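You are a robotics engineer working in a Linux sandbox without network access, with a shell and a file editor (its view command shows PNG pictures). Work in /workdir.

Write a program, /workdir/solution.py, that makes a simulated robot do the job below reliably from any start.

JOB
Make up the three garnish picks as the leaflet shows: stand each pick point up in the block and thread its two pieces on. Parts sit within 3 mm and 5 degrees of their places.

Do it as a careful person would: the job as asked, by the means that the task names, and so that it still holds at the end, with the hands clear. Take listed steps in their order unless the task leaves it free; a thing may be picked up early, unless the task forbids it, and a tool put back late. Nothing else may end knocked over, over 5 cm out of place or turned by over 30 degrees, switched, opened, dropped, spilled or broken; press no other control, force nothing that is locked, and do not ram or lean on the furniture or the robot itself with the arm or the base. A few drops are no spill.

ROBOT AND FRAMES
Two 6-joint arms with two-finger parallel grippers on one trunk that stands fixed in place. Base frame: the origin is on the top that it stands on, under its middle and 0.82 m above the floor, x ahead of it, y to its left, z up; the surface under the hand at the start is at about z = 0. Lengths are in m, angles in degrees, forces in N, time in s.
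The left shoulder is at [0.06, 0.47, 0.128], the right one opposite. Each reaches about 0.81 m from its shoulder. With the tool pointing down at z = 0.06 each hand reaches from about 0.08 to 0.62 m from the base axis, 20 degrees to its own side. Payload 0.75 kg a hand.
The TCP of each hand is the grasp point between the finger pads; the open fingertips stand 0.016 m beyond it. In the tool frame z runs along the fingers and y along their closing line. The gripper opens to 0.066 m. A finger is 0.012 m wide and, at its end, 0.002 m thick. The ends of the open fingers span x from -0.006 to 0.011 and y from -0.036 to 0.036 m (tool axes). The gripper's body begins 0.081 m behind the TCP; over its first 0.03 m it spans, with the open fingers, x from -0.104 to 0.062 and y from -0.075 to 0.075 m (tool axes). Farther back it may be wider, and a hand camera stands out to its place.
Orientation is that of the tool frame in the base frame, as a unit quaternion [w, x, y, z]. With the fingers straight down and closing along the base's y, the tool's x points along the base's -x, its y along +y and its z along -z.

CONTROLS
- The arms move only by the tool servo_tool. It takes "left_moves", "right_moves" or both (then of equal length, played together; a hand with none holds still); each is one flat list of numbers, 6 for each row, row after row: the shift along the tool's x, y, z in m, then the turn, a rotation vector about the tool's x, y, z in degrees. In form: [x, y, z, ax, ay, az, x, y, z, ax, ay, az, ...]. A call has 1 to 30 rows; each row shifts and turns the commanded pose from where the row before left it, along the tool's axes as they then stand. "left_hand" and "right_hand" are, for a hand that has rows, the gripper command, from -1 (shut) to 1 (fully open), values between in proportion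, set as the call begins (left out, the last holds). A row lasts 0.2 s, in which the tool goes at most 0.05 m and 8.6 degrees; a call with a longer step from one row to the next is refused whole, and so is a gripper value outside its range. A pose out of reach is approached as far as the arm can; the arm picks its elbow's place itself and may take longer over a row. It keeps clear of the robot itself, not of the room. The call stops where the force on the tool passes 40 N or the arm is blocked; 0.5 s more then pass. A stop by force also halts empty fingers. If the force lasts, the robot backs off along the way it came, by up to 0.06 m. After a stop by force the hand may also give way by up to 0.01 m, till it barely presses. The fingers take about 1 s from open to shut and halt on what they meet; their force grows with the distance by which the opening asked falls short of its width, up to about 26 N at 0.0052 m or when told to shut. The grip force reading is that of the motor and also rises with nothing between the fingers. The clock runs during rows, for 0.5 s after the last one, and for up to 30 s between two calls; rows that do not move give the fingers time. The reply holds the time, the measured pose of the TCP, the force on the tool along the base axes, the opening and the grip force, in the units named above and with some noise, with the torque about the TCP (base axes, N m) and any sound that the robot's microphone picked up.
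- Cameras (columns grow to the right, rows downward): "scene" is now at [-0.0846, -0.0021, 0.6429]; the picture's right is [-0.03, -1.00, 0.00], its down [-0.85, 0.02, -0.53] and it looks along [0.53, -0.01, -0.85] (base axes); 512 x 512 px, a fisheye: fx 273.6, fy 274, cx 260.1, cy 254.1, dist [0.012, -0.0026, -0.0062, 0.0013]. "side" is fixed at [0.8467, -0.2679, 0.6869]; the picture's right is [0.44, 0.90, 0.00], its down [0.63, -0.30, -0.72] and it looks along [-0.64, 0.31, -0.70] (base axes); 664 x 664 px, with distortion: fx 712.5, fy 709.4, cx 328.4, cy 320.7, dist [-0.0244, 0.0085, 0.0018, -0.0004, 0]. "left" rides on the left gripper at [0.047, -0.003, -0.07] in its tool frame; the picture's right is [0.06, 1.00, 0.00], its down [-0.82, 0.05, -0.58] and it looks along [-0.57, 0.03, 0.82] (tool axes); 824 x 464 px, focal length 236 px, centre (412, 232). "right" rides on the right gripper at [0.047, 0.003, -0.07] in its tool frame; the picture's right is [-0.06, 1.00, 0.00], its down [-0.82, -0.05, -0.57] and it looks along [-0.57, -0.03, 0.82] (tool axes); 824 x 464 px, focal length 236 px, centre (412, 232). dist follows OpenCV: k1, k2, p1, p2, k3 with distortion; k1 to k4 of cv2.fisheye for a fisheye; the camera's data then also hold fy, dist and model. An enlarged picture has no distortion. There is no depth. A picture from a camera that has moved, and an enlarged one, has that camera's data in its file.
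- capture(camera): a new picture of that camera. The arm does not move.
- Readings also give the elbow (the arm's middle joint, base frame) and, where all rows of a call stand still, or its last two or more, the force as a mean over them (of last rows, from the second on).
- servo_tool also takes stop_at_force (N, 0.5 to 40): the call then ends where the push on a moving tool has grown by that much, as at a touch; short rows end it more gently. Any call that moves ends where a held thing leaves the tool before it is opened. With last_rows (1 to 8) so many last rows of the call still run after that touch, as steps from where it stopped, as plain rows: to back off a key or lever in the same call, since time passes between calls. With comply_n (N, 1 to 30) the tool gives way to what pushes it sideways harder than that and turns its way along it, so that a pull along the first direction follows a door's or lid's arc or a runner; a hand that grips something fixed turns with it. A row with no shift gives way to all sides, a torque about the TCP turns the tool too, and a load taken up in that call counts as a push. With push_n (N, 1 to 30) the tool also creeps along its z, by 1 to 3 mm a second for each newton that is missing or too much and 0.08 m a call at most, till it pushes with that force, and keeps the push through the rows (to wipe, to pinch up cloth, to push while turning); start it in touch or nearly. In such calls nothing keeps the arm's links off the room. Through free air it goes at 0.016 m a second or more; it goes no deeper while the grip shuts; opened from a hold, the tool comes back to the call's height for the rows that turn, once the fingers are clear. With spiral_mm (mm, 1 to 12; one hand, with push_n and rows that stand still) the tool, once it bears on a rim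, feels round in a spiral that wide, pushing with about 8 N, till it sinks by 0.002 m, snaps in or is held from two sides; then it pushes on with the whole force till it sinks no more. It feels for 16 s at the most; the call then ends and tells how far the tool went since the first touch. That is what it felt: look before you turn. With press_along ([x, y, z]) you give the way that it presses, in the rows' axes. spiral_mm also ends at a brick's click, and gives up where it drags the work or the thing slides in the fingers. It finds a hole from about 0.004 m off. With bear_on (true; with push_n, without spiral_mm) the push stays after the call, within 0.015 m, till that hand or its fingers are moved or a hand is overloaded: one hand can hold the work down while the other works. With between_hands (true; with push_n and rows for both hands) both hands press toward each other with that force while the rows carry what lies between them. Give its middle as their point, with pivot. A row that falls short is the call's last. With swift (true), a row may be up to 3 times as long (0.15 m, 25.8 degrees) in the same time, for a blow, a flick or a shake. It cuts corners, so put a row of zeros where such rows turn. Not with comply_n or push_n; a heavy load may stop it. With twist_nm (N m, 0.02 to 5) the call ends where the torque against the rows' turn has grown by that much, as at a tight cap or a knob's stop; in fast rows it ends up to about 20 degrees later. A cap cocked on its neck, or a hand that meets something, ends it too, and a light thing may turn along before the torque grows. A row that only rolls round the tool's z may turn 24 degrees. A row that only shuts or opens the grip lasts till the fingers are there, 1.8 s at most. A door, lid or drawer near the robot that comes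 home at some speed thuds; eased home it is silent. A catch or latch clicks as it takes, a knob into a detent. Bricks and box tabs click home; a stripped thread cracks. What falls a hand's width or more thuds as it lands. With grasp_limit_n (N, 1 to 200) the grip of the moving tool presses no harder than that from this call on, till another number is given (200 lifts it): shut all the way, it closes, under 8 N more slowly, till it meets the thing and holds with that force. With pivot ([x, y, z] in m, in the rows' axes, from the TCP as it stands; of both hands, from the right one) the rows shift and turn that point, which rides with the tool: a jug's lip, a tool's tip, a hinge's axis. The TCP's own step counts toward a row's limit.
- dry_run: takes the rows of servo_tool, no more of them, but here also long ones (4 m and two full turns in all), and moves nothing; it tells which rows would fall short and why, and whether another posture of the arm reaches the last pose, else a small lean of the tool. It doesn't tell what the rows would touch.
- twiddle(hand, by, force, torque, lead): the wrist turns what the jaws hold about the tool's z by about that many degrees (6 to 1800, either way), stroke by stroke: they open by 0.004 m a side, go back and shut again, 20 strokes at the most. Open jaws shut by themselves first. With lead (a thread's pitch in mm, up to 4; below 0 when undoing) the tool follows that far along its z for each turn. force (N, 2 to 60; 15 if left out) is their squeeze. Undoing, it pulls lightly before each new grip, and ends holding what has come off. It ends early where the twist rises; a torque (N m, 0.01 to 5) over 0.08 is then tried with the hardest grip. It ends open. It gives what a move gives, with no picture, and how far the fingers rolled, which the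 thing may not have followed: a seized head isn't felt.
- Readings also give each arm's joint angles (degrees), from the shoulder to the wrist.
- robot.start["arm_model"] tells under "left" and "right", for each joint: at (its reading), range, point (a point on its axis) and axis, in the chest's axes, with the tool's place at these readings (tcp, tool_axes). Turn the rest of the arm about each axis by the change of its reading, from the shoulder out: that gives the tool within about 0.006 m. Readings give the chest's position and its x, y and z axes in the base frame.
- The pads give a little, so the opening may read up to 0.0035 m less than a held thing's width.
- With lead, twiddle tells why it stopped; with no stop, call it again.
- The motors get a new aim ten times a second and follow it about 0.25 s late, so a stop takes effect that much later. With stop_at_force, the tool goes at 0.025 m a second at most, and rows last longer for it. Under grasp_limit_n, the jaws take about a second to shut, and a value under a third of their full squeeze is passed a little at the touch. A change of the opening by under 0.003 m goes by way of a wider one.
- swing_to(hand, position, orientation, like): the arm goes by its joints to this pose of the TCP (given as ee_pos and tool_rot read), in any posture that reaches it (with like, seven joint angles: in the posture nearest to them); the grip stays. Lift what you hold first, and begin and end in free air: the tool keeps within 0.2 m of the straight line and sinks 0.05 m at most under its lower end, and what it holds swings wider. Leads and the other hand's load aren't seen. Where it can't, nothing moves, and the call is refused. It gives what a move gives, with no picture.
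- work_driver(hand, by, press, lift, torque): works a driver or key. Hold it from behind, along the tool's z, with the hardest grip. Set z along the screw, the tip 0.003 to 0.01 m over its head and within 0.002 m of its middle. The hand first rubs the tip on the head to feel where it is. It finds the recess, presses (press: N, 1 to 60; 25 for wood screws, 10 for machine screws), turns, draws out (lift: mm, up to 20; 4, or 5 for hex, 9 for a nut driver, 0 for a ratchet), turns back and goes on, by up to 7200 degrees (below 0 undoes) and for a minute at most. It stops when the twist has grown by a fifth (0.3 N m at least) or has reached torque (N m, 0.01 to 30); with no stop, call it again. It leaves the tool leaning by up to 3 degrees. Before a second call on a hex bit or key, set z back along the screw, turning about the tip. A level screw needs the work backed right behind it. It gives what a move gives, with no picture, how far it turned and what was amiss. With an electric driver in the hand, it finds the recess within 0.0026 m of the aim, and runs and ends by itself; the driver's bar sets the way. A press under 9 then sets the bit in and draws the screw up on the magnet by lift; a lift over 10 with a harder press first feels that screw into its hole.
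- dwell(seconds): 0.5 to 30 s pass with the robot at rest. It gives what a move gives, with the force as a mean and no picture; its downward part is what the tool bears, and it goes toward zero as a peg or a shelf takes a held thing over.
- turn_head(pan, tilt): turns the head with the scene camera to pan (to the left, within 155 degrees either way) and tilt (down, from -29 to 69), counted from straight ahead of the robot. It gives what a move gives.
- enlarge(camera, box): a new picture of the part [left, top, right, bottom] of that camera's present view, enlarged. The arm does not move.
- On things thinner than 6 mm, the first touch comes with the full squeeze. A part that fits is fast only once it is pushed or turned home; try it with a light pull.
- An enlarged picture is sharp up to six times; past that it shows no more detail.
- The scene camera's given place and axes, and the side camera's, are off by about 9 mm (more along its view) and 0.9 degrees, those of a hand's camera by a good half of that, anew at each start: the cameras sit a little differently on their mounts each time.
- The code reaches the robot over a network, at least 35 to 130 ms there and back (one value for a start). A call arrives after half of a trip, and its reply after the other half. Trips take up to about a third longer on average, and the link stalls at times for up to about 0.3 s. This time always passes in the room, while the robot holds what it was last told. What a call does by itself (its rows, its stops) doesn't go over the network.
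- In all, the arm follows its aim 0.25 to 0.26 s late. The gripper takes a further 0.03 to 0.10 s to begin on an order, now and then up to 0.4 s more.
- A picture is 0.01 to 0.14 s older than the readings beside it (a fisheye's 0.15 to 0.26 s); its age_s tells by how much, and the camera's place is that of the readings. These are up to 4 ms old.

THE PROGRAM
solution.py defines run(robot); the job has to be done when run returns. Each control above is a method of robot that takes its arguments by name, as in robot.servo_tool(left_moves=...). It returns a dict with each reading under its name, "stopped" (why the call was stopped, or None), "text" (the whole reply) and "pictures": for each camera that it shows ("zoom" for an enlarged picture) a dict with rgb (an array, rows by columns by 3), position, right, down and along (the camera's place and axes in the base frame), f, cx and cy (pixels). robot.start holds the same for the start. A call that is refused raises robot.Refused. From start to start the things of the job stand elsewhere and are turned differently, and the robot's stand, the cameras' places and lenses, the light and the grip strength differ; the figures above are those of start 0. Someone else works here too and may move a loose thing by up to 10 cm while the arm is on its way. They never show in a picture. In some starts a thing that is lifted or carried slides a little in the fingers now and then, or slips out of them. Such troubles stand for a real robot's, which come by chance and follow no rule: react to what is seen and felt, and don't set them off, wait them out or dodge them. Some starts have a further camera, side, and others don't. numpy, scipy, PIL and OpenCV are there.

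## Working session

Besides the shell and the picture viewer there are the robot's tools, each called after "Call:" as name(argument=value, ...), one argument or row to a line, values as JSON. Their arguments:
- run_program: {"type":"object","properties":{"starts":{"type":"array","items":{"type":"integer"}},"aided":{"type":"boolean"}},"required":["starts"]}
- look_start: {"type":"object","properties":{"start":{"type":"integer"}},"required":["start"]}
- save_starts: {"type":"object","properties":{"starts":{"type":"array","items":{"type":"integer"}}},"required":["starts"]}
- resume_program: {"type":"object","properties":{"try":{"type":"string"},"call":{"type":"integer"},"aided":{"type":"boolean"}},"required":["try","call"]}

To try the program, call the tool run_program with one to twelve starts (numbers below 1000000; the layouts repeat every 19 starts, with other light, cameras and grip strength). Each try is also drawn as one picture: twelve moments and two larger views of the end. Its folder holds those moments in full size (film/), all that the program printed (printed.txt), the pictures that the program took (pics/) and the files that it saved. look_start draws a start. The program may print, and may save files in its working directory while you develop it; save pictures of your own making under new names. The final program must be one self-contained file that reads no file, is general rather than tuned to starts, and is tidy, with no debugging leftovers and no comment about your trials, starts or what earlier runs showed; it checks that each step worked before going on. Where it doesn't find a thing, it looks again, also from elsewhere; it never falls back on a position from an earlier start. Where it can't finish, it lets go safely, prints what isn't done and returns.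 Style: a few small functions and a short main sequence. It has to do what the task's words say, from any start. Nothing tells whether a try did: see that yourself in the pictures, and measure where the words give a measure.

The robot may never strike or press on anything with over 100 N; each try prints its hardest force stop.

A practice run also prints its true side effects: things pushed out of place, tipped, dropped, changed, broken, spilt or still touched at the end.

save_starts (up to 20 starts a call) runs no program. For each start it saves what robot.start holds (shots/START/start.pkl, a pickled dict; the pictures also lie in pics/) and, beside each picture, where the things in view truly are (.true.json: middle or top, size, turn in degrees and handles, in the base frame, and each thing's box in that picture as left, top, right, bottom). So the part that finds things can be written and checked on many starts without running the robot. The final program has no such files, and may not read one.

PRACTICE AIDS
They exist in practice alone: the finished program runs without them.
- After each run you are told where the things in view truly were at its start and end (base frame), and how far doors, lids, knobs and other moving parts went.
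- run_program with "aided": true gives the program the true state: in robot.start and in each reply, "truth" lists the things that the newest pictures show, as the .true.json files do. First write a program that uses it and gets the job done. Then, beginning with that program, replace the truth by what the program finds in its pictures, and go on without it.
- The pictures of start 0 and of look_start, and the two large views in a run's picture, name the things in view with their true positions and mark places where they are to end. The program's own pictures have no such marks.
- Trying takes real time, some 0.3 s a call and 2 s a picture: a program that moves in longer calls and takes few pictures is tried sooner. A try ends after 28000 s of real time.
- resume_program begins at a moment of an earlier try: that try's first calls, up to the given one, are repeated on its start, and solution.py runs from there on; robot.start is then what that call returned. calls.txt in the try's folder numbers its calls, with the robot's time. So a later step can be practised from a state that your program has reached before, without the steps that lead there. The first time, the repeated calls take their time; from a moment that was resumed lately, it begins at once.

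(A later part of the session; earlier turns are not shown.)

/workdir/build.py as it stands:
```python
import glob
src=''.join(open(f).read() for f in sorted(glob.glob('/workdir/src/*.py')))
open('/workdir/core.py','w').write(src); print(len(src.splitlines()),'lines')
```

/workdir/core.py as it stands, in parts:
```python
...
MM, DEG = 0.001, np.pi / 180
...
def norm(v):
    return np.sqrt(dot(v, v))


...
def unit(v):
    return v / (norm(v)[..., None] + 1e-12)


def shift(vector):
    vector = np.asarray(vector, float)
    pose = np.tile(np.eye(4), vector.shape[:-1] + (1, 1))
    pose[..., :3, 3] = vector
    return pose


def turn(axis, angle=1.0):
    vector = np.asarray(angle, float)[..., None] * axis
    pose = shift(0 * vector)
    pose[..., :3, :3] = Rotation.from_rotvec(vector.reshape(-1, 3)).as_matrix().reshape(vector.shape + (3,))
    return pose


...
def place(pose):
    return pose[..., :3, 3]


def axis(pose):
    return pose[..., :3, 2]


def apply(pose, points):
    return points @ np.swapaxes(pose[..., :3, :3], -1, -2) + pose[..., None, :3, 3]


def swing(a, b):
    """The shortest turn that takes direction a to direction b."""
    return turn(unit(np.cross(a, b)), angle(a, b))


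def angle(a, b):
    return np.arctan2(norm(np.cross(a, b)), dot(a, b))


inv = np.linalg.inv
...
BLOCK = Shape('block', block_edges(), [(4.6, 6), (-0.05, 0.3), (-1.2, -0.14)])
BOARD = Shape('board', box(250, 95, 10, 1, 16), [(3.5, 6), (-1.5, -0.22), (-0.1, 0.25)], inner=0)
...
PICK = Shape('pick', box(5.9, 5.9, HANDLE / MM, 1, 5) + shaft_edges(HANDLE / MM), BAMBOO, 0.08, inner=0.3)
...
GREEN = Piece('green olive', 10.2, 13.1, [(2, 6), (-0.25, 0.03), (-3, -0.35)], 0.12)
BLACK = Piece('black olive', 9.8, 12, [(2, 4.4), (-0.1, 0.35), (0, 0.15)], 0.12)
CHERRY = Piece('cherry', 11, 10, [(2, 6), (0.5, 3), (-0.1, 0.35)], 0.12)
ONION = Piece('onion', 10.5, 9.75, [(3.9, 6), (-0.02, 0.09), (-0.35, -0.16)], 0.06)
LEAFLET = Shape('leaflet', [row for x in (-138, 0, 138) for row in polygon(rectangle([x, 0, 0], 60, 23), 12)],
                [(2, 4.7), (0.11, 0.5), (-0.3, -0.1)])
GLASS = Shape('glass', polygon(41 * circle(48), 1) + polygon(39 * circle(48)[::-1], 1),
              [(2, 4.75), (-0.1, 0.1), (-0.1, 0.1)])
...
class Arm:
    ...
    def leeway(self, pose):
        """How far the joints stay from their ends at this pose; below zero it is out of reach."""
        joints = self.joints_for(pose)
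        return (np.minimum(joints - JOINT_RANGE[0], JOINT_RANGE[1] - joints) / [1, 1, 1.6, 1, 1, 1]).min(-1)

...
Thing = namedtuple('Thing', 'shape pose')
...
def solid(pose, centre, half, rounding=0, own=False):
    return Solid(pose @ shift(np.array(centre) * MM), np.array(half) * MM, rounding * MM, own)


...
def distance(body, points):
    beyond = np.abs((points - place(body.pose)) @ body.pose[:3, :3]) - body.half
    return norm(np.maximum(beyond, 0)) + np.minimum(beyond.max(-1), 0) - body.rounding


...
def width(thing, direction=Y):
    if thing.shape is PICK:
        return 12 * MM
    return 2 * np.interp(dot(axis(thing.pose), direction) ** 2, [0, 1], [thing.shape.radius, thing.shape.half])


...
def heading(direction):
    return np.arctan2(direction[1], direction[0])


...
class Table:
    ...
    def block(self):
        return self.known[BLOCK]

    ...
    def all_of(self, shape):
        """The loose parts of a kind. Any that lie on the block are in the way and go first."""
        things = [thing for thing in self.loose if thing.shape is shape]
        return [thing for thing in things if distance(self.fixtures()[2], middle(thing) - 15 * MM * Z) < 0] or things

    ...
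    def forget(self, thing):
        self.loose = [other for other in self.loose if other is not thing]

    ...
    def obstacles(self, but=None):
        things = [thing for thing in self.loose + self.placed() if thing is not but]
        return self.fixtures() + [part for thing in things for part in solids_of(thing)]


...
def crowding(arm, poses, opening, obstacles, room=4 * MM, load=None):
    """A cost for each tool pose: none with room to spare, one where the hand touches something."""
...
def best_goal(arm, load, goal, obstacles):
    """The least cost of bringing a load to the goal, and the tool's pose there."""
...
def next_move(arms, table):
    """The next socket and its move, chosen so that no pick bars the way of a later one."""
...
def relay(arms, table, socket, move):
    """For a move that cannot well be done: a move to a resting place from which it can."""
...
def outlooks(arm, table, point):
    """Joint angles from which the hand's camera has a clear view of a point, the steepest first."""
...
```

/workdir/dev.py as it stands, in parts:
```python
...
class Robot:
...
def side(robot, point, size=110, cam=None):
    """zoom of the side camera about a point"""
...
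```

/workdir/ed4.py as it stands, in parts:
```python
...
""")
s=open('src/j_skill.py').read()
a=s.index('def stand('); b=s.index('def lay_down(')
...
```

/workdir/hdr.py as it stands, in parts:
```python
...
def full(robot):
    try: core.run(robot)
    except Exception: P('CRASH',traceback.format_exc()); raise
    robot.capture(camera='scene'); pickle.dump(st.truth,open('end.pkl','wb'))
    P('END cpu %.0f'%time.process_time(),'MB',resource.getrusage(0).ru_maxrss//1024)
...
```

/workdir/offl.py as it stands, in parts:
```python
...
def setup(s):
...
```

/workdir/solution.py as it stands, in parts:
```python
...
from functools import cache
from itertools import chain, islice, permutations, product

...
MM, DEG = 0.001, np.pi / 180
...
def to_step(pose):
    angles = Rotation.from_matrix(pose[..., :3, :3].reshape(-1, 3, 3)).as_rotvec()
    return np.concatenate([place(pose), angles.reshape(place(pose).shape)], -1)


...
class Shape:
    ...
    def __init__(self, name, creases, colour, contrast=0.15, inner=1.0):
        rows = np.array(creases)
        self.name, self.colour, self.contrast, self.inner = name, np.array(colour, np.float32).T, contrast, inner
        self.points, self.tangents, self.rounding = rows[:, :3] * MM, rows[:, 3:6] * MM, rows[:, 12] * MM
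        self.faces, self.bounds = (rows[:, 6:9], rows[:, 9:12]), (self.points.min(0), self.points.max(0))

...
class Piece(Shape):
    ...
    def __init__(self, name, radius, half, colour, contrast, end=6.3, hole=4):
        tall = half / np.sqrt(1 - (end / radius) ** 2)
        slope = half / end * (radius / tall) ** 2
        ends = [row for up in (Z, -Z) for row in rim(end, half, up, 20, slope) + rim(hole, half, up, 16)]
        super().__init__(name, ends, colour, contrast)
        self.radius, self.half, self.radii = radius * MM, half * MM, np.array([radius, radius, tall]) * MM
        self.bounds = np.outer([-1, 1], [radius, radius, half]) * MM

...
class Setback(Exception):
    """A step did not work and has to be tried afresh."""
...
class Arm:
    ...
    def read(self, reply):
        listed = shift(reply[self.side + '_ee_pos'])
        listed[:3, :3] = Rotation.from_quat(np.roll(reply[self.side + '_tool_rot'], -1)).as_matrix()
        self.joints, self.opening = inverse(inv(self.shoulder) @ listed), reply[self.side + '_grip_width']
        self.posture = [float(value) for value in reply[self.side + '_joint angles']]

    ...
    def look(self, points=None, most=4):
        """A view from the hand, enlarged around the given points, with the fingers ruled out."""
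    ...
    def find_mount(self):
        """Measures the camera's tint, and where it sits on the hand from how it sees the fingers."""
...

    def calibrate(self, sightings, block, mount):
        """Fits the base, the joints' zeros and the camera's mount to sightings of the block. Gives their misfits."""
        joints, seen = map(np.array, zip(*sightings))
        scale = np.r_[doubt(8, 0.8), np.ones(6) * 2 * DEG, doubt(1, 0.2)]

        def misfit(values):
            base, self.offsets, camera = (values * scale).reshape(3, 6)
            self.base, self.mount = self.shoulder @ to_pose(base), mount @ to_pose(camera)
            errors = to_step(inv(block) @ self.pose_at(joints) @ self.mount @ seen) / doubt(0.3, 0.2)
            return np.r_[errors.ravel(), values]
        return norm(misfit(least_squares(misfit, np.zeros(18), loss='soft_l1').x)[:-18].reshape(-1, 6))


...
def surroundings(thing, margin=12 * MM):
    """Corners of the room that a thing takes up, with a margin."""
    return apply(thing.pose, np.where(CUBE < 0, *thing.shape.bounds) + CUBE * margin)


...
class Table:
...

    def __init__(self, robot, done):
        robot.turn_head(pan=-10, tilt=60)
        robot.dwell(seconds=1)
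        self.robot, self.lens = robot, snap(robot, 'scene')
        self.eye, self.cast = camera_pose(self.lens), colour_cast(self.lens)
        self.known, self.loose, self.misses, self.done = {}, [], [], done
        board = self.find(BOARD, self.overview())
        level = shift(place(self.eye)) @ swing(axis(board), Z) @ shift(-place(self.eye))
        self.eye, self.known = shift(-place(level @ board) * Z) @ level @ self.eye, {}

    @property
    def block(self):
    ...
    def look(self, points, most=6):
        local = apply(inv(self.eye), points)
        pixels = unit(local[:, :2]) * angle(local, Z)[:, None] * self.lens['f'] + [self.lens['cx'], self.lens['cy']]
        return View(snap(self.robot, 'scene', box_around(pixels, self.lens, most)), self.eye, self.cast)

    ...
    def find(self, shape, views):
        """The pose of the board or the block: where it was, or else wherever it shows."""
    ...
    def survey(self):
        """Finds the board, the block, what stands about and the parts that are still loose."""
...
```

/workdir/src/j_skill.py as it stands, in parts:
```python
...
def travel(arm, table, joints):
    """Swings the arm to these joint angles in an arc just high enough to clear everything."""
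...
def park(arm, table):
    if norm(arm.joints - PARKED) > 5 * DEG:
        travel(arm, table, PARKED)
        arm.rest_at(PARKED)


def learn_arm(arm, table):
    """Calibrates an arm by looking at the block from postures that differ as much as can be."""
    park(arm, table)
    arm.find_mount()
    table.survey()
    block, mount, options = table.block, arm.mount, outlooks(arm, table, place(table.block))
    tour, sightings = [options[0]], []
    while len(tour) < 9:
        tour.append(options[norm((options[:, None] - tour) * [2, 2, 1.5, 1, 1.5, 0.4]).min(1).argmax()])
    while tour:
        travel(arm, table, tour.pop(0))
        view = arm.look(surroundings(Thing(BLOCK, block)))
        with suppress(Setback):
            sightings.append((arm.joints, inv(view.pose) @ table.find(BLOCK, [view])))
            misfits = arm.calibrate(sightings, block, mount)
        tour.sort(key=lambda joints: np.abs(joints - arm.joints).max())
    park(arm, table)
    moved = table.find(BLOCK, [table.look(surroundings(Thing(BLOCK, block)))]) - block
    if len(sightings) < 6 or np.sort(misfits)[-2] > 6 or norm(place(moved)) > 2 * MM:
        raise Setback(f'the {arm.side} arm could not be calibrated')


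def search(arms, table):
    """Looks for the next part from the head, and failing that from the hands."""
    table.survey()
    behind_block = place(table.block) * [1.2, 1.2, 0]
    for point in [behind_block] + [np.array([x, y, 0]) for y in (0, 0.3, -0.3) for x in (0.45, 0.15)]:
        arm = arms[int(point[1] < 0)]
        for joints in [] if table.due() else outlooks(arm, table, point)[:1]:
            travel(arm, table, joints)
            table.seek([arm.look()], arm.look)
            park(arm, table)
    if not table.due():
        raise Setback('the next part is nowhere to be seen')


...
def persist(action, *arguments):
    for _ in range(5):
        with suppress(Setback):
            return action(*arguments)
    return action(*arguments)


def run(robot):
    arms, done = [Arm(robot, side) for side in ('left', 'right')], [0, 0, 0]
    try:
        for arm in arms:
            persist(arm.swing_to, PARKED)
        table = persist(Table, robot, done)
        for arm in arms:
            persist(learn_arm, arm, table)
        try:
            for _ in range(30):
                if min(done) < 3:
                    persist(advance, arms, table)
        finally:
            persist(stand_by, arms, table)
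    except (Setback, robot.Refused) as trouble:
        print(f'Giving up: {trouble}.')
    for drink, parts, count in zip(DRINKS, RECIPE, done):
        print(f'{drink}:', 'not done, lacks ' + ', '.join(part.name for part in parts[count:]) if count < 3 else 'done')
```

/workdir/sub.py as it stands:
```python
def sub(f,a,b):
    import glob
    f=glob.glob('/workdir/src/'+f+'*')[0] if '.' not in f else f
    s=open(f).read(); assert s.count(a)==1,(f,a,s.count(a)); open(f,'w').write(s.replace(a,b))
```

View /workdir/v/m.png

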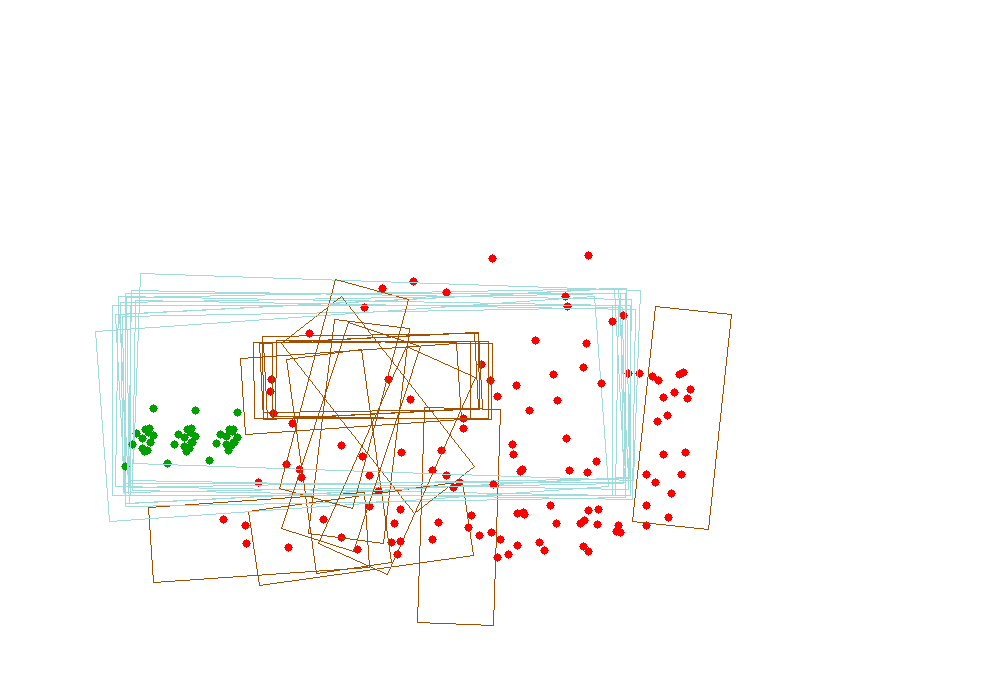

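```bash
cd /workdir && export OPENBLAS_NUM_THREADS=1 && cat > mc.py <<'EOF'
from offl import *
from scipy.optimize import linprog
def layout(seed):
    r=np.random.default_rng(seed); arms,t=setup(0); off=r.choice([0,0,0,-.1,-.15,-.2]); O=shift(off*Y)
    B0=t.known[BOARD]; M=O@B0@shift([*r.normal(0,.008,2),0])@turn(Z,r.normal(0,2)*DEG)@inv(B0); B=t.known[BOARD]=M@B0
    picks=[Thing(PICK,M@x.pose) for x in t.all_of(PICK)]; t.loose=list(picks)
    t.known[GLASS]=shift([.245,-.49+off,.092])
    t.known[LEAFLET]=shift([r.uniform(.55,.66),r.uniform(-.12,.15)+off,.133])@turn(Z,r.uniform(-108,-71)*DEG)@shift([0,-.105,-.093])
    board=solid(B,0*Z,[250,95,500]); g=np.array([[x,y,0] for x in np.linspace(-.108,.108,40) for y in np.linspace(-.038,.038,15)])
    while True:
        c=np.array([r.uniform(.14,.38),r.uniform(-.29,.16)+off,0]); P=shift(c)@turn(Z,r.uniform(0,6.3)); q=apply(P,g); h=(distance(board,q)<0)*.01
        s=linprog([0,0,1],-np.c_[(q-c)[:,:2],np.ones(len(q))],-h,bounds=[(None,None)]*3).x
        t.known[BLOCK]=shift(c+s[2]*Z)@swing(Z,unit(np.array([-s[0],-s[1],1])))@shift(-c)@P@shift(.0366*Z)
        if min(distance(b,q+.02*Z).min() for b in t.obstacles()[3:])>.01: break
    for sh in (GREEN,GREEN,BLACK,CHERRY,CHERRY,ONION):
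        while True:
            c=np.array([r.uniform(.13,.44),r.uniform(-.29,.18)+off,0]); e=distance(board,c); up=r.random()<.75
            if norm(c-[.22,-.07+off,0])>.26 or -.004<e<.012: continue
            c[2]=.01*(e<0)+(sh.half if up else sh.radius); ob=t.obstacles()
            if distance(ob[2],c)>.03 and min(distance(b,c) for b in ob[3:])>.013: break
        t.loose.append(Thing(sh,shift(c)@turn(Z,r.uniform(0,6.3))@turn(X,0 if up else np.pi/2)))
    return arms,t,off
def why(m,t):
    ob=t.obstacles(m.thing); L=Thing(m.thing.shape,inv(m.grasp)@m.thing.pose); c,g=best_goal(m.arm,L,m.goal,ob)
    cr=lambda p:[(i,round(float(crowding(m.arm,p,width(L)+.01,[b])),2)) for i,b in enumerate(ob) if crowding(m.arm,p,width(L)+.01,[b])>.1]
    return '    %s %s grasp lee %.0f %s goal %.2f lee %.0f %s'%(m.thing.shape.name,place(m.thing.pose),m.arm.leeway(m.grasp)/DEG,cr(m.grasp),c,m.arm.leeway(g)/DEG,cr(g))
if __name__=='__main__':
  for s in eval(sys.argv[1]):
    arms,t,off=layout(s); o=[]; W=[]; n=[len(outlooks(a,t,place(t.block))) for a in arms]
    for it in range(20):
        if min(t.done)==3: break
        k,m=next_move(arms,t); dt=relay(arms,t,k,m); m=dt or m
        if m.cost>1 and m.grasp is not None: W.append(why(m,t))
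        if m.cost>5: o.append('FAIL%d'%k); break
        if dt or m.cost>.7: o.append('%s%d%s%.1f'%('R' if dt else '',sum(t.done),m.arm.side[0],m.cost))
        t.forget(m.thing)
        if dt:
            L=Thing(m.thing.shape,inv(m.grasp)@m.thing.pose); t.loose.append(Thing(L.shape,best_goal(m.arm,L,m.goal,t.obstacles())[1]@L.pose))
        else: t.done[k]+=1
    print(s,off,place(t.block)[:2],round(heading(t.block[:3,0])/DEG),'%.0f'%(angle(axis(t.block),Z)/DEG),n,*o,'' if min(t.done)==3 else 'NOTDONE',flush=True)
    for w in W: print(w,flush=True)
EOF
(timeout 570 python mc.py "range(0,24)" > o1.txt 2>&1 &); timeout 570 python mc.py "range(24,48)" > o2.txt 2>&1; sleep 5; cat o1.txt o2.txt | cut -c1-170
```

```text
0 -0.2 [ 0.32 -0.25] -22 0 [21, 284] R8r0.0 
1 0.0 [ 0.24 -0.04] 10 0 [118, 178] R1l0.0 
2 -0.2 [ 0.3 -0.3] -131 0 [4, 259] R2l0.0 
3 -0.15 [ 0.18 -0.11] 41 5 [59, 194] 
4 -0.15 [ 0.36 -0.23] 155 0 [24, 281] R1l0.0 R1l0.0 
5 -0.15 [ 0.3  -0.33] 157 0 [1, 246] R0l0.0 R1l0.0 
6 0.0 [ 0.16 -0.27] -53 10 [9, 201] R0l0.0 R0l0.0 R2l0.0 R8l0.1 
7 -0.2 [ 0.25 -0.26] -160 0 [19, 246] 0l0.8 R2l0.0 
8 -0.15 [ 0.19 -0.07] 153 0 [78, 175] 
9 0.0 [ 0.36 -0.28] 158 5 [4, 285] R0l0.0 R0l0.0 R1l0.0 
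10 -0.15 [ 0.34 -0.25] -15 0 [14, 276] R1l0.0 8r4.1 
    black olive [ 0.18 -0.32  0.01] grasp lee 20 [(0, 0.13), (1, 3.81)] goal 0.08 lee 34 []
11 0.0 [ 0.23 -0.06] -121 0 [91, 179] 
12 -0.1 [0.16 0.01] -50 4 [122, 111] 8l0.8 
13 -0.2 [ 0.21 -0.12] 30 0 [68, 220] 0r0.7 
14 0.0 [ 0.31 -0.08] -153 0 [101, 211] 
15 -0.2 [ 0.22 -0.28] -8 0 [13, 225] 7r1.2 R8r1.0 
    black olive [ 0.41 -0.27  0.01] grasp lee 17 [(0, 0.13)] goal 1.08 lee 19 []
    cherry [ 0.15 -0.37  0.01] grasp lee 19 [(0, 0.1), (2, 0.68)] goal 0.16 lee 34 []
16 -0.1 [ 0.35 -0.37] -70 4 [0, 274] R0r0.0 R1l0.0 R1l0.0 
17 -0.15 [ 0.29 -0.11] 6 0 [86, 214] R0l0.2 
18 -0.2 [ 0.28 -0.28] 44 0 [14, 263] 
24 0.0 [0.16 0.04] -64 5 [138, 90] 0l0.8 
25 -0.1 [ 0.33 -0.34] 81 5 [0, 264] R0l0.0 R0l0.0 R2l0.0 
26 -0.2 [ 0.18 -0.24] 64 5 [21, 207] 
27 0.0 [ 0.18 -0.16] -20 5 [46, 220] 
28 -0.1 [ 0.37 -0.15] -77 0 [60, 231] R2l0.0 R8r0.0 
29 -0.2 [ 0.23 -0.48] 86 4 [0, 170] R1l0.0 1r0.9 
30 0.0 [ 0.16 -0.11] -146 4 [58, 191] 
31 -0.1 [0.18 0.05] 109 6 [159, 94] 
32 -0.2 [ 0.3  -0.12] 166 0 [87, 227] 0r1.1 
    pick [ 0.23 -0.04  0.02] grasp lee 23 [(2, 0.98)] goal 0.13 lee 26 []
33 -0.2 [ 0.22 -0.49] -81 3 [0, 165] R2l0.0 2r0.9 
34 0.0 [ 0.36 -0.06] -12 0 [120, 201] 
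35 0.0 [ 0.23 -0.29] 16 5 [12, 226] R0l0.0 R0l0.0 0r0.7 R1l0.0 
36 0.0 [ 0.35 -0.18] 51 0 [44, 260] 0l1.0 
37 0.0 [ 0.15 -0.21] 39 4 [28, 210] 0l0.9 1l0.8 
38 0.0 [ 0.26 -0.23] 27 0 [25, 263] 
39 -0.2 [ 0.32 -0.19] 77 0 [37, 263] 
40 -0.1 [ 0.22 -0.12] -96 0 [69, 218] 
41 -0.1 [ 0.28 -0.24] -136 0 [21, 271] 0l0.7 R2r0.0 
42 0.0 [ 0.33 -0.24] 163 7 [22, 283] R0l0.1 R0l0.0 
43 -0.1 [ 0.2 -0.2] 163 0 [36, 240] 
44 -0.15 [ 0.22 -0.14] -137 0 [65, 219] 
45 -0.2 [ 0.28 -0.31] -118 0 [4, 254] R0l0.0 8r0.8 
46 -0.1 [ 0.33 -0.16] -90 0 [66, 259] R0l0.0 R7r0.0 R8r0.1 
47 0.0 [ 0.35 -0.06] 65 0 [119, 207] 
```

```bash
cd /workdir && export OPENBLAS_NUM_THREADS=1 && cat > ed11.py <<'EOF'
from sub import sub
s=open('src/j_skill.py').read(); a=s.index('def learn_arm'); b=s.index('def search')
s=s[:a]+'''def landmark(arm, table):
    """The block, or the board for an arm that has too few views of the block."""
    shape = BLOCK if len(outlooks(arm, table, place(table.block))) > 10 else BOARD
    return Thing(shape, table.known[shape])


def learn_arm(arm, table):
    """Calibrates an arm by looking at a landmark from postures that differ as much as can be."""
    park(arm, table)
    arm.find_mount()
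    mark, mount = landmark(arm, table), arm.mount
    options = outlooks(arm, table, place(mark.pose))
    tour, sightings = [options[0]], []
    while len(tour) < 9:
        tour.append(options[norm((options[:, None] - tour) * [2, 2, 1.5, 1, 1.5, 0.4]).min(1).argmax()])
    while tour:
        travel(arm, table, tour.pop(0))
        view = arm.look(surroundings(mark))
        with suppress(Setback):
            sightings.append((arm.joints, inv(view.pose) @ table.find(mark.shape, [view])))
            misfits = arm.calibrate(sightings, mark.pose, mount)
        tour.sort(key=lambda joints: np.abs(joints - arm.joints).max())
    park(arm, table)
    table.survey()
    if len(sightings) < 6 or np.sort(misfits)[-2] > 6 or norm(place(table.known[mark.shape] - mark.pose)) > 2 * MM:
        raise Setback(f'the {arm.side} arm could not be calibrated')


'''+s[b:]
open('src/j_skill.py','w').write(s)
sub('g_','''sightings, block, mount):
        """Fits the base, the joints' zeros and the camera's mount to sightings of the block. Gives their misfits."""''','''sightings, mark, mount):
        """Fits the base, the joints' zeros and the camera's mount to sightings of a mark. Gives their misfits."""''')
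sub('g_','to_step(inv(block) @ self.pose_at','to_step(inv(mark) @ self.pose_at')
sub('h_','''    def __init__(self, robot, done):
        robot.turn_head(pan=-10, tilt=60)''','''    def __init__(self, robot, done, pans):
        robot.turn_head(pan=next(pans), tilt=60)''')
sub('h_','''@ level @ self.eye, {}
''','''@ level @ self.eye, {}
        self.survey()
''')
sub('j_','persist(Table, robot, done)','persist(Table, robot, done, cycle([-10, 15, -35]))')
sub('a_','import chain, islice','import chain, cycle, islice')
EOF
python ed11.py && python build.py && (cat hdr.py; cat <<'EOF'
core.landmark=lambda a,t: Thing(*[(BLOCK,t.block),(BOARD,t.known[BOARD])][a.side=='left'])
def run(robot): full(dev.Robot(robot))
EOF
) > solution.py
```

```text
1182 lines
```

Call:
run_program(
  starts=[12,9,4,16,14,8,31,3],
  aided=true,
)

```text
start 12: the program ran to its end; ended at 496 s after 226 calls; force stops 0; side effects: none; picture: runs/033_start12/film.png
truly, at the start (base frame, m): pick block middle [0.272, -0.282, 0.018], turned -6.0 degrees; bamboo pick middle [0.316, 0.161, 0.016], turned -92.0 degrees; green olive middle [0.246, -0.112, 0.023], turned 163.0 degrees; black olive middle [0.136, -0.108, 0.012], turned -161.0 degrees; bamboo pick middle [0.318, 0.203, 0.016], turned -92.0 degrees; pitted cherry middle [0.147, 0.154, 0.01], turned -90.0 degrees; pitted cherry middle [0.267, 0.108, 0.02], turned 46.0 degrees; bamboo pick middle [0.32, 0.245, 0.016], turned -92.0 degrees; pearl onion middle [0.262, -0.063, 0.02], turned 98.0 degrees; green olive middle [0.151, -0.032, 0.013], turned -95.0 degrees; teal garnish board middle [0.313, 0.013, 0.005], turned -92.0 degrees; garnish leaflet middle [0.602, -0.075, 0.133], turned -100.0 degrees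; top tool unit drawer middle [0.18, -0.022, -0.128], slid to 0.0 (shut 0.0, open 0.475); tumbler middle [0.245, -0.49, 0.046], turned -90.0 degrees
truly, at the end (base frame, m): pick block middle [0.272, -0.282, 0.018], turned -6.0 degrees; bamboo pick middle [0.316, 0.161, 0.016], turned -92.0 degrees; green olive middle [0.246, -0.112, 0.023], turned 163.0 degrees; black olive middle [0.136, -0.108, 0.012], turned -161.0 degrees; bamboo pick middle [0.318, 0.203, 0.016], turned -92.0 degrees; pitted cherry middle [0.147, 0.154, 0.01], turned -90.0 degrees; pitted cherry middle [0.267, 0.108, 0.02], turned 46.0 degrees; bamboo pick middle [0.32, 0.245, 0.016], turned -92.0 degrees; pearl onion middle [0.262, -0.063, 0.02], turned 98.0 degrees; green olive middle [0.151, -0.032, 0.013], turned -95.0 degrees; tumbler middle [0.245, -0.49, 0.046], turned -90.0 degrees; shot glass middle [0.235, 0.63, 0.03], turned -90.0 degrees; coaster middle [0.26, -0.61, 0.003], turned -90.0 degrees; shot glass middle [0.235, 0.71, 0.03], turned -90.0 degrees; coaster middle [0.25, -0.74, 0.003], turned -70.0 degrees; soda button middle [0.065, -0.74, 0.041], slid to -0.0 (shut 0.0, open 0.004)
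truly, parts that move: top tool unit drawer slides from 0 (shut) to 475 (open) mm: 0 at the start, 0 to 0 on the way, 0 at the end; soda button slides from 0 (shut) to 4 (open) mm: -0 at the start, -0 to -0 on the way, -0 at the end; second tool unit drawer slides from 0 (shut) to 475 (open) mm: 0 at the start, 0 to 0 on the way, 0 at the end
Giving up: the left arm could not be calibrated.
Martini: not done, lacks pick, green olive, black olive
Manhattan: not done, lacks pick, cherry, cherry
Gibson: not done, lacks pick, onion, green olive

start 9: the program ran to its end; ended at 427 s after 216 calls; force stops 0; side effects: none; picture: runs/033_start9/film.png
truly, at the start (base frame, m): pick block middle [0.31, -0.18, 0.028], turned -90.0 degrees; bamboo pick middle [0.287, -0.034, 0.016], turned -90.0 degrees; green olive middle [0.398, -0.246, 0.013], turned -175.0 degrees; black olive middle [0.171, -0.123, 0.012], turned 44.0 degrees; bamboo pick middle [0.287, 0.008, 0.016], turned -90.0 degrees; pitted cherry middle [0.216, -0.481, 0.01], turned 99.0 degrees; pitted cherry middle [0.35, -0.335, 0.02], turned -41.0 degrees; bamboo pick middle [0.287, 0.05, 0.016], turned -90.0 degrees; pearl onion middle [0.181, -0.398, 0.01], turned 31.0 degrees; green olive middle [0.168, -0.238, 0.013], turned -33.0 degrees; shot glass middle [0.235, 0.43, 0.03], turned -90.0 degrees; shot glass middle [0.235, 0.51, 0.03], turned -90.0 degrees; teal garnish board middle [0.29, -0.18, 0.005], turned -90.0 degrees; tumbler middle [0.245, -0.69, 0.046], turned -90.0 degrees; garnish leaflet middle [0.644, -0.282, 0.133], turned -88.0 degrees
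truly, at the end (base frame, m): pick block middle [0.31, -0.18, 0.028], turned -90.0 degrees; bamboo pick middle [0.287, -0.034, 0.016], turned -90.0 degrees; green olive middle [0.398, -0.246, 0.013], turned -175.0 degrees; black olive middle [0.171, -0.123, 0.012], turned 44.0 degrees; bamboo pick middle [0.287, 0.008, 0.016], turned -90.0 degrees; pitted cherry middle [0.216, -0.481, 0.01], turned 99.0 degrees; pitted cherry middle [0.35, -0.335, 0.02], turned -41.0 degrees; bamboo pick middle [0.287, 0.05, 0.016], turned -90.0 degrees; pearl onion middle [0.181, -0.398, 0.01], turned 31.0 degrees; green olive middle [0.168, -0.238, 0.013], turned -33.0 degrees; shot glass middle [0.235, 0.43, 0.03], turned -90.0 degrees; shot glass middle [0.235, 0.51, 0.03], turned -90.0 degrees; tumbler middle [0.245, -0.69, 0.046], turned -90.0 degrees; teal garnish board middle [0.29, -0.18, 0.005], turned -90.0 degrees
truly, parts that move: top tool unit drawer slides from 0 (shut) to 475 (open) mm: 0 at the start, 0 to 0 on the way, 0 at the end; second tool unit drawer slides from 0 (shut) to 475 (open) mm: 0 at the start, 0 to 0 on the way, 0 at the end
Giving up: the left arm could not be calibrated.
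Martini: not done, lacks pick, green olive, black olive
Manhattan: not done, lacks pick, cherry, cherry
Gibson: not done, lacks pick, onion, green olive

start 4: the program ran to its end; ended at 437 s after 216 calls; force stops 0; side effects: none; picture: runs/033_start4/film.png
truly, at the start (base frame, m): pick block middle [0.175, -0.209, 0.025], turned 178.0 degrees; bamboo pick middle [0.287, 0.016, 0.016], turned -90.0 degrees; green olive middle [0.409, -0.163, 0.009], turned -69.0 degrees; black olive middle [0.269, -0.407, 0.012], turned -117.0 degrees; bamboo pick middle [0.287, 0.058, 0.016], turned -90.0 degrees; pitted cherry middle [0.208, -0.008, 0.02], turned -106.0 degrees; pitted cherry middle [0.311, -0.021, 0.02], turned -59.0 degrees; bamboo pick middle [0.287, 0.1, 0.016], turned -90.0 degrees; pearl onion middle [0.216, -0.396, 0.01], turned 166.0 degrees; green olive middle [0.159, -0.366, 0.013], turned -163.0 degrees; shot glass middle [0.235, 0.48, 0.03], turned -90.0 degrees; shot glass middle [0.235, 0.56, 0.03], turned -90.0 degrees; tumbler middle [0.245, -0.64, 0.046], turned -90.0 degrees; teal garnish board middle [0.29, -0.13, 0.005], turned -90.0 degrees
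truly, at the end (base frame, m): pick block middle [0.175, -0.209, 0.025], turned 178.0 degrees; bamboo pick middle [0.287, 0.016, 0.016], turned -90.0 degrees; green olive middle [0.409, -0.163, 0.009], turned -69.0 degrees; black olive middle [0.269, -0.407, 0.012], turned -117.0 degrees; bamboo pick middle [0.287, 0.058, 0.016], turned -90.0 degrees; pitted cherry middle [0.208, -0.008, 0.02], turned -106.0 degrees; pitted cherry middle [0.311, -0.021, 0.02], turned -59.0 degrees; bamboo pick middle [0.287, 0.1, 0.016], turned -90.0 degrees; pearl onion middle [0.216, -0.396, 0.01], turned 166.0 degrees; green olive middle [0.159, -0.366, 0.013], turned -163.0 degrees; shot glass middle [0.235, 0.48, 0.03], turned -90.0 degrees; shot glass middle [0.235, 0.56, 0.03], turned -90.0 degrees; tumbler middle [0.245, -0.64, 0.046], turned -90.0 degrees; coaster middle [0.26, -0.76, 0.003], turned -90.0 degrees
truly, parts that move: top tool unit drawer slides from 0 (shut) to 475 (open) mm: 0 at the start, 0 to 0 on the way, 0 at the end; second tool unit drawer slides from 0 (shut) to 475 (open) mm: 0 at the start, 0 to 0 on the way, 0 at the end
Giving up: the left arm could not be calibrated.
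Martini: not done, lacks pick, green olive, black olive
Manhattan: not done, lacks pick, cherry, cherry
Gibson: not done, lacks pick, onion, green olive

start 16: the program ran to its end; ended at 816 s after 399 calls; force stops 0; side effects: none; picture: runs/033_start16/film.png
truly, at the start (base frame, m): pick block middle [0.23, -0.147, 0.027], turned -24.0 degrees; bamboo pick middle [0.299, 0.016, 0.016], turned -91.0 degrees; green olive middle [0.383, -0.114, 0.023], turned -23.0 degrees; black olive middle [0.176, -0.274, 0.012], turned 126.0 degrees; bamboo pick middle [0.3, 0.058, 0.016], turned -91.0 degrees; pitted cherry middle [0.236, -0.413, 0.01], turned -105.0 degrees; pitted cherry middle [0.432, -0.242, 0.01], turned -176.0 degrees; bamboo pick middle [0.3, 0.1, 0.016], turned -91.0 degrees; pearl onion middle [0.298, -0.424, 0.01], turned -102.0 degrees; green olive middle [0.18, -0.338, 0.013], turned -83.0 degrees; shot glass middle [0.235, 0.48, 0.03], turned -90.0 degrees; shot glass middle [0.235, 0.56, 0.03], turned -90.0 degrees; teal garnish board middle [0.3, -0.13, 0.005], turned -91.0 degrees; tumbler middle [0.245, -0.64, 0.046], turned -90.0 degrees
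truly, at the end (base frame, m): pick block middle [0.229, -0.148, 0.027], turned -24.0 degrees; bamboo pick middle [0.167, -0.112, 0.08], turned 156.0 degrees; green olive middle [0.167, -0.111, 0.067], turned -99.0 degrees; black olive middle [0.166, -0.111, 0.092], turned 151.0 degrees; bamboo pick middle [0.295, -0.169, 0.083], turned 156.0 degrees; pitted cherry middle [0.23, -0.141, 0.086], turned 12.0 degrees; pitted cherry middle [0.232, -0.142, 0.066], turned 157.0 degrees; bamboo pick middle [0.231, -0.14, 0.082], turned 156.0 degrees; pearl onion middle [0.295, -0.17, 0.067], turned -125.0 degrees; green olive middle [0.294, -0.17, 0.09], turned 110.0 degrees; shot glass middle [0.235, 0.48, 0.03], turned -90.0 degrees; shot glass middle [0.235, 0.56, 0.03], turned -90.0 degrees; tumbler middle [0.245, -0.64, 0.046], turned -90.0 degrees; coaster middle [0.26, -0.76, 0.003], turned -90.0 degrees
truly, parts that move: top tool unit drawer slides from 0 (shut) to 475 (open) mm: 0 at the start, 0 to 0 on the way, 0 at the end
Martini: done
Manhattan: done
Gibson: done

start 14: the program ran to its end; ended at 935 s after 458 calls; force stops 0; side effects: none; picture: runs/033_start14/film.png
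truly, at the start (base frame, m): pick block middle [0.296, -0.094, 0.028], turned 165.0 degrees; bamboo pick middle [0.287, 0.016, 0.016], turned -90.0 degrees; green olive middle [0.323, -0.333, 0.023], turned 91.0 degrees; black olive middle [0.318, -0.433, 0.012], turned -114.0 degrees; bamboo pick middle [0.287, 0.058, 0.016], turned -90.0 degrees; pitted cherry middle [0.185, -0.396, 0.01], turned 94.0 degrees; pitted cherry middle [0.272, -0.213, 0.02], turned -75.0 degrees; bamboo pick middle [0.287, 0.1, 0.016], turned -90.0 degrees; pearl onion middle [0.163, -0.218, 0.01], turned 92.0 degrees; green olive middle [0.145, -0.267, 0.013], turned 173.0 degrees; shot glass middle [0.235, 0.48, 0.03], turned -90.0 degrees; shot glass middle [0.235, 0.56, 0.03], turned -90.0 degrees; teal garnish board middle [0.29, -0.13, 0.005], turned -90.0 degrees; garnish leaflet middle [0.621, -0.17, 0.133], turned -97.0 degrees
truly, at the end (base frame, m): pick block middle [0.296, -0.094, 0.028], turned 165.0 degrees; bamboo pick middle [0.226, -0.084, 0.083], turned 166.0 degrees; green olive middle [0.361, -0.121, 0.07], turned 167.0 degrees; black olive middle [0.361, -0.12, 0.095], turned 17.0 degrees; bamboo pick middle [0.294, -0.102, 0.083], turned 165.0 degrees; pitted cherry middle [0.293, -0.101, 0.087], turned 47.0 degrees; pitted cherry middle [0.294, -0.102, 0.067], turned -52.0 degrees; bamboo pick middle [0.362, -0.12, 0.083], turned 165.0 degrees; pearl onion middle [0.226, -0.083, 0.067], turned 61.0 degrees; green olive middle [0.226, -0.085, 0.09], turned -99.0 degrees; shot glass middle [0.235, 0.48, 0.03], turned -90.0 degrees; shot glass middle [0.235, 0.56, 0.03], turned -90.0 degrees; tumbler middle [0.245, -0.64, 0.046], turned -90.0 degrees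; coaster middle [0.26, -0.76, 0.003], turned -90.0 degrees
truly, parts that move: top tool unit drawer slides from 0 (shut) to 475 (open) mm: 0 at the start, 0 to 0 on the way, 0 at the end; second tool unit drawer slides from 0 (shut) to 475 (open) mm: 0 at the start, 0 to 0 on the way, 0 at the end
Martini: done
Manhattan: done
Gibson: done

start 8: the program ran to its end; ended at 1040 s after 488 calls; force stops 0; side effects: none; picture: runs/033_start8/film.png
truly, at the start (base frame, m): pick block middle [0.285, -0.078, 0.028], turned 38.0 degrees; bamboo pick middle [0.3, 0.071, 0.016], turned -90.0 degrees; green olive middle [0.394, -0.265, 0.023], turned -57.0 degrees; black olive middle [0.219, -0.22, 0.022], turned 18.0 degrees; bamboo pick middle [0.3, 0.113, 0.016], turned -90.0 degrees; pitted cherry middle [0.139, -0.288, 0.01], turned -46.0 degrees; pitted cherry middle [0.293, -0.363, 0.01], turned -68.0 degrees; bamboo pick middle [0.3, 0.155, 0.016], turned -90.0 degrees; pearl onion middle [0.292, -0.387, 0.01], turned 85.0 degrees; green olive middle [0.28, -0.229, 0.023], turned -73.0 degrees; shot glass middle [0.235, 0.53, 0.03], turned -90.0 degrees; shot glass middle [0.235, 0.61, 0.03], turned -90.0 degrees; tumbler middle [0.245, -0.59, 0.046], turned -90.0 degrees; teal garnish board middle [0.302, -0.075, 0.005], turned -90.0 degrees
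truly, at the end (base frame, m): pick block middle [0.285, -0.078, 0.028], turned 38.0 degrees; bamboo pick middle [0.336, -0.029, 0.083], turned 128.0 degrees; green olive middle [0.224, -0.114, 0.07], turned -172.0 degrees; black olive middle [0.224, -0.114, 0.095], turned -39.0 degrees; bamboo pick middle [0.281, -0.072, 0.083], turned 128.0 degrees; pitted cherry middle [0.28, -0.071, 0.087], turned -42.0 degrees; pitted cherry middle [0.279, -0.072, 0.067], turned 170.0 degrees; bamboo pick middle [0.225, -0.115, 0.083], turned 128.0 degrees; pearl onion middle [0.336, -0.028, 0.067], turned 35.0 degrees; green olive middle [0.335, -0.029, 0.09], turned -66.0 degrees; shot glass middle [0.235, 0.53, 0.03], turned -90.0 degrees; tumbler middle [0.245, -0.59, 0.046], turned -90.0 degrees; shot glass middle [0.235, 0.61, 0.03], turned -90.0 degrees; coaster middle [0.26, -0.71, 0.003], turned -90.0 degrees
truly, parts that move: top tool unit drawer slides from 0 (shut) to 475 (open) mm: 0 at the start, 0 to 0 on the way, 0 at the end; second tool unit drawer slides from 0 (shut) to 475 (open) mm: 0 at the start, 0 to 0 on the way, 0 at the end
Martini: done
Manhattan: done
Gibson: done

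start 31: the program ran to its end; ended at 498 s after 224 calls; force stops 0; side effects: none; picture: runs/033_start31/film.png
truly, at the start (base frame, m): pick block middle [0.272, -0.282, 0.018], turned -6.0 degrees; bamboo pick middle [0.316, 0.161, 0.016], turned -92.0 degrees; green olive middle [0.246, -0.112, 0.023], turned 163.0 degrees; black olive middle [0.136, -0.108, 0.012], turned -161.0 degrees; bamboo pick middle [0.318, 0.203, 0.016], turned -92.0 degrees; pitted cherry middle [0.147, 0.154, 0.01], turned -90.0 degrees; pitted cherry middle [0.267, 0.108, 0.02], turned 46.0 degrees; bamboo pick middle [0.32, 0.245, 0.016], turned -92.0 degrees; pearl onion middle [0.262, -0.063, 0.02], turned 98.0 degrees; green olive middle [0.151, -0.032, 0.013], turned -95.0 degrees; teal garnish board middle [0.313, 0.013, 0.005], turned -92.0 degrees; garnish leaflet middle [0.602, -0.075, 0.133], turned -100.0 degrees; tumbler middle [0.245, -0.49, 0.046], turned -90.0 degrees; top tool unit drawer middle [0.18, -0.022, -0.128], slid to 0.0 (shut 0.0, open 0.475); coaster middle [0.26, -0.61, 0.003], turned -90.0 degrees
truly, at the end (base frame, m): pick block middle [0.272, -0.282, 0.018], turned -6.0 degrees; bamboo pick middle [0.316, 0.161, 0.016], turned -92.0 degrees; green olive middle [0.246, -0.112, 0.023], turned 163.0 degrees; black olive middle [0.136, -0.108, 0.012], turned -161.0 degrees; bamboo pick middle [0.318, 0.203, 0.016], turned -92.0 degrees; pitted cherry middle [0.147, 0.154, 0.01], turned -90.0 degrees; pitted cherry middle [0.267, 0.108, 0.02], turned 46.0 degrees; bamboo pick middle [0.32, 0.245, 0.016], turned -92.0 degrees; pearl onion middle [0.262, -0.063, 0.02], turned 98.0 degrees; green olive middle [0.151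, -0.032, 0.013], turned -95.0 degrees; tumbler middle [0.245, -0.49, 0.046], turned -90.0 degrees; shot glass middle [0.235, 0.63, 0.03], turned -90.0 degrees; coaster middle [0.26, -0.61, 0.003], turned -90.0 degrees; shot glass middle [0.235, 0.71, 0.03], turned -90.0 degrees; coaster middle [0.25, -0.74, 0.003], turned -70.0 degrees; soda button middle [0.065, -0.74, 0.041], slid to -0.0 (shut 0.0, open 0.004)
truly, parts that move: top tool unit drawer slides from 0 (shut) to 475 (open) mm: 0 at the start, 0 to 0 on the way, 0 at the end; soda button slides from 0 (shut) to 4 (open) mm: -0 at the start, -0 to -0 on the way, -0 at the end; second tool unit drawer slides from 0 (shut) to 475 (open) mm: 0 at the start, 0 to 0 on the way, 0 at the end
Giving up: the left arm could not be calibrated.
Martini: not done, lacks pick, green olive, black olive
Manhattan: not done, lacks pick, cherry, cherry
Gibson: not done, lacks pick, onion, green olive

start 3: the program ran to its end; ended at 843 s after 413 calls; force stops 0; side effects: none; picture: runs/033_start3/film.png
truly, at the start (base frame, m): pick block middle [0.259, 0.041, 0.027], turned -7.0 degrees; bamboo pick middle [0.287, 0.166, 0.016], turned -90.0 degrees; green olive middle [0.208, -0.059, 0.023], turned -162.0 degrees; black olive middle [0.14, -0.144, 0.012], turned -169.0 degrees; bamboo pick middle [0.287, 0.208, 0.016], turned -90.0 degrees; pitted cherry middle [0.31, -0.09, 0.02], turned -167.0 degrees; pitted cherry middle [0.177, -0.117, 0.01], turned -94.0 degrees; bamboo pick middle [0.287, 0.25, 0.016], turned -90.0 degrees; pearl onion middle [0.151, -0.1, 0.01], turned 1.0 degrees; green olive middle [0.165, -0.218, 0.013], turned -108.0 degrees; teal garnish board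 middle [0.29, 0.02, 0.005], turned -90.0 degrees; garnish leaflet middle [0.572, -0.046, 0.133], turned -73.0 degrees; tumbler middle [0.245, -0.49, 0.046], turned -90.0 degrees; top tool unit drawer middle [0.18, -0.022, -0.128], slid to 0.0 (shut 0.0, open 0.475)
truly, at the end (base frame, m): pick block middle [0.259, 0.041, 0.027], turned -7.0 degrees; bamboo pick middle [0.189, 0.057, 0.081], turned 173.0 degrees; green olive middle [0.19, 0.058, 0.068], turned -119.0 degrees; black olive middle [0.189, 0.058, 0.093], turned -132.0 degrees; bamboo pick middle [0.259, 0.049, 0.082], turned 173.0 degrees; pitted cherry middle [0.26, 0.047, 0.066], turned -153.0 degrees; pitted cherry middle [0.26, 0.05, 0.086], turned -91.0 degrees; bamboo pick middle [0.328, 0.04, 0.083], turned 173.0 degrees; pearl onion middle [0.329, 0.04, 0.067], turned 31.0 degrees; green olive middle [0.329, 0.041, 0.09], turned 136.0 degrees; tumbler middle [0.245, -0.49, 0.046], turned -90.0 degrees; shot glass middle [0.235, 0.63, 0.03], turned -90.0 degrees; coaster middle [0.26, -0.61, 0.003], turned -90.0 degrees; shot glass middle [0.235, 0.71, 0.03], turned -90.0 degrees; coaster middle [0.25, -0.74, 0.003], turned -70.0 degrees; soda button middle [0.065, -0.74, 0.041], slid to -0.0 (shut 0.0, open 0.004)
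truly, parts that move: top tool unit drawer slides from 0 (shut) to 475 (open) mm: 0 at the start, 0 to 0 on the way, 0 at the end; soda button slides from 0 (shut) to 4 (open) mm: -0 at the start, -0 to -0 on the way, -0 at the end; second tool unit drawer slides from 0 (shut) to 475 (open) mm: 0 at the start, 0 to 0 on the way, 0 at the end
Martini: done
Manhattan: done
Gibson: done
```

```bash
cd /workdir; for s in 12 9 4 16 14 8 31 3; do echo "== $s  unseen $(grep -c 'not to be seen' runs/033_start$s/log.txt)"; grep " cal \[" runs/033_start$s/log.txt | cut -d']' -f1,2 | head -3; done
```

```text
== 12  unseen 0
[49 83] cal [ 6.21  9.22  3.79  1.32 87.61 22.98 21.93 14.05
[51 88] cal [ 5.98  7.8   4.69  1.75 88.13 28.   20.63 12.41  6.23
[80 155] cal [ 2.61 11.07  6.19  2.98  2.1   1.5  21.06 10.26
== 9  unseen 0
[48 76] cal [ 1.2   1.58  5.86 16.24  0.94  2.3  12.32  2.71
[50 80] cal [ 1.53  1.35  6.12 16.62  1.18  2.66 12.1   2.14  4.18
[79 144] cal [ 1.26  5.36 18.82  4.68  0.92  7.06  1.95  7.15
== 4  unseen 1
[48 71] cal [ 4.29  5.33  1.31  1.68  7.9  75.57  5.05  3.87
[50 76] cal [ 4.9   6.01  2.52  2.81  8.58 76.23  2.85  1.83  5.29
[79 138] cal [ 3.8   1.92  2.15 11.43  2.97 84.19  1.63  5.21
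== 16  unseen 1
[50 75] cal [1.24 0.89 2.22 3.71 1.23 0.78 1.98 1.69
[80 146] cal [0.95 1.28 0.81 0.76 0.8  0.75 1.2  0.76
[82 153] cal [0.95 1.19 0.93 0.7  0.76 0.82 1.23 0.85 0.72
== 14  unseen 0
[48 74] cal [ 1.63  1.32  1.08  5.05  3.32  5.93  5.42 49.81
[50 78] cal [ 1.12  1.31  1.37  4.38  4.12  6.54  5.45 51.45  3.12
[79 144] cal [ 1.84  5.6  12.47  3.34  1.6   2.35  2.23  2.  
== 8  unseen 14
[146 318] cal [1.51 1.22 2.79 1.75 1.98 0.75 8.77 2.16
[175 389] cal [2.77 1.5  1.47 0.65 1.82 2.46 0.96 2.51
[177 396] cal [2.75 1.44 1.47 0.74 1.52 2.48 1.34 2.93 1.72
== 31  unseen 3
[51 92] cal [ 5.7  23.09 17.4  13.24 36.98 34.7  28.14  8.72
[85 174] cal [23.43 15.85 10.66 23.41 47.77  1.47  1.68 25.53
[115 249] cal [11.84 27.38 43.33 36.33  9.78 38.04  8.19 32.61
== 3  unseen 1
[52 96] cal [ 2.18  5.77  1.51  4.85 34.51  3.74  2.03  1.27
[80 152] cal [  0.92   0.42   0.51   0.57   0.88   0.86   1.18 230.34
[84 168] cal [  0.82   0.53   0.74   0.67   0.68   1.     0.79 230.96   1.06
```

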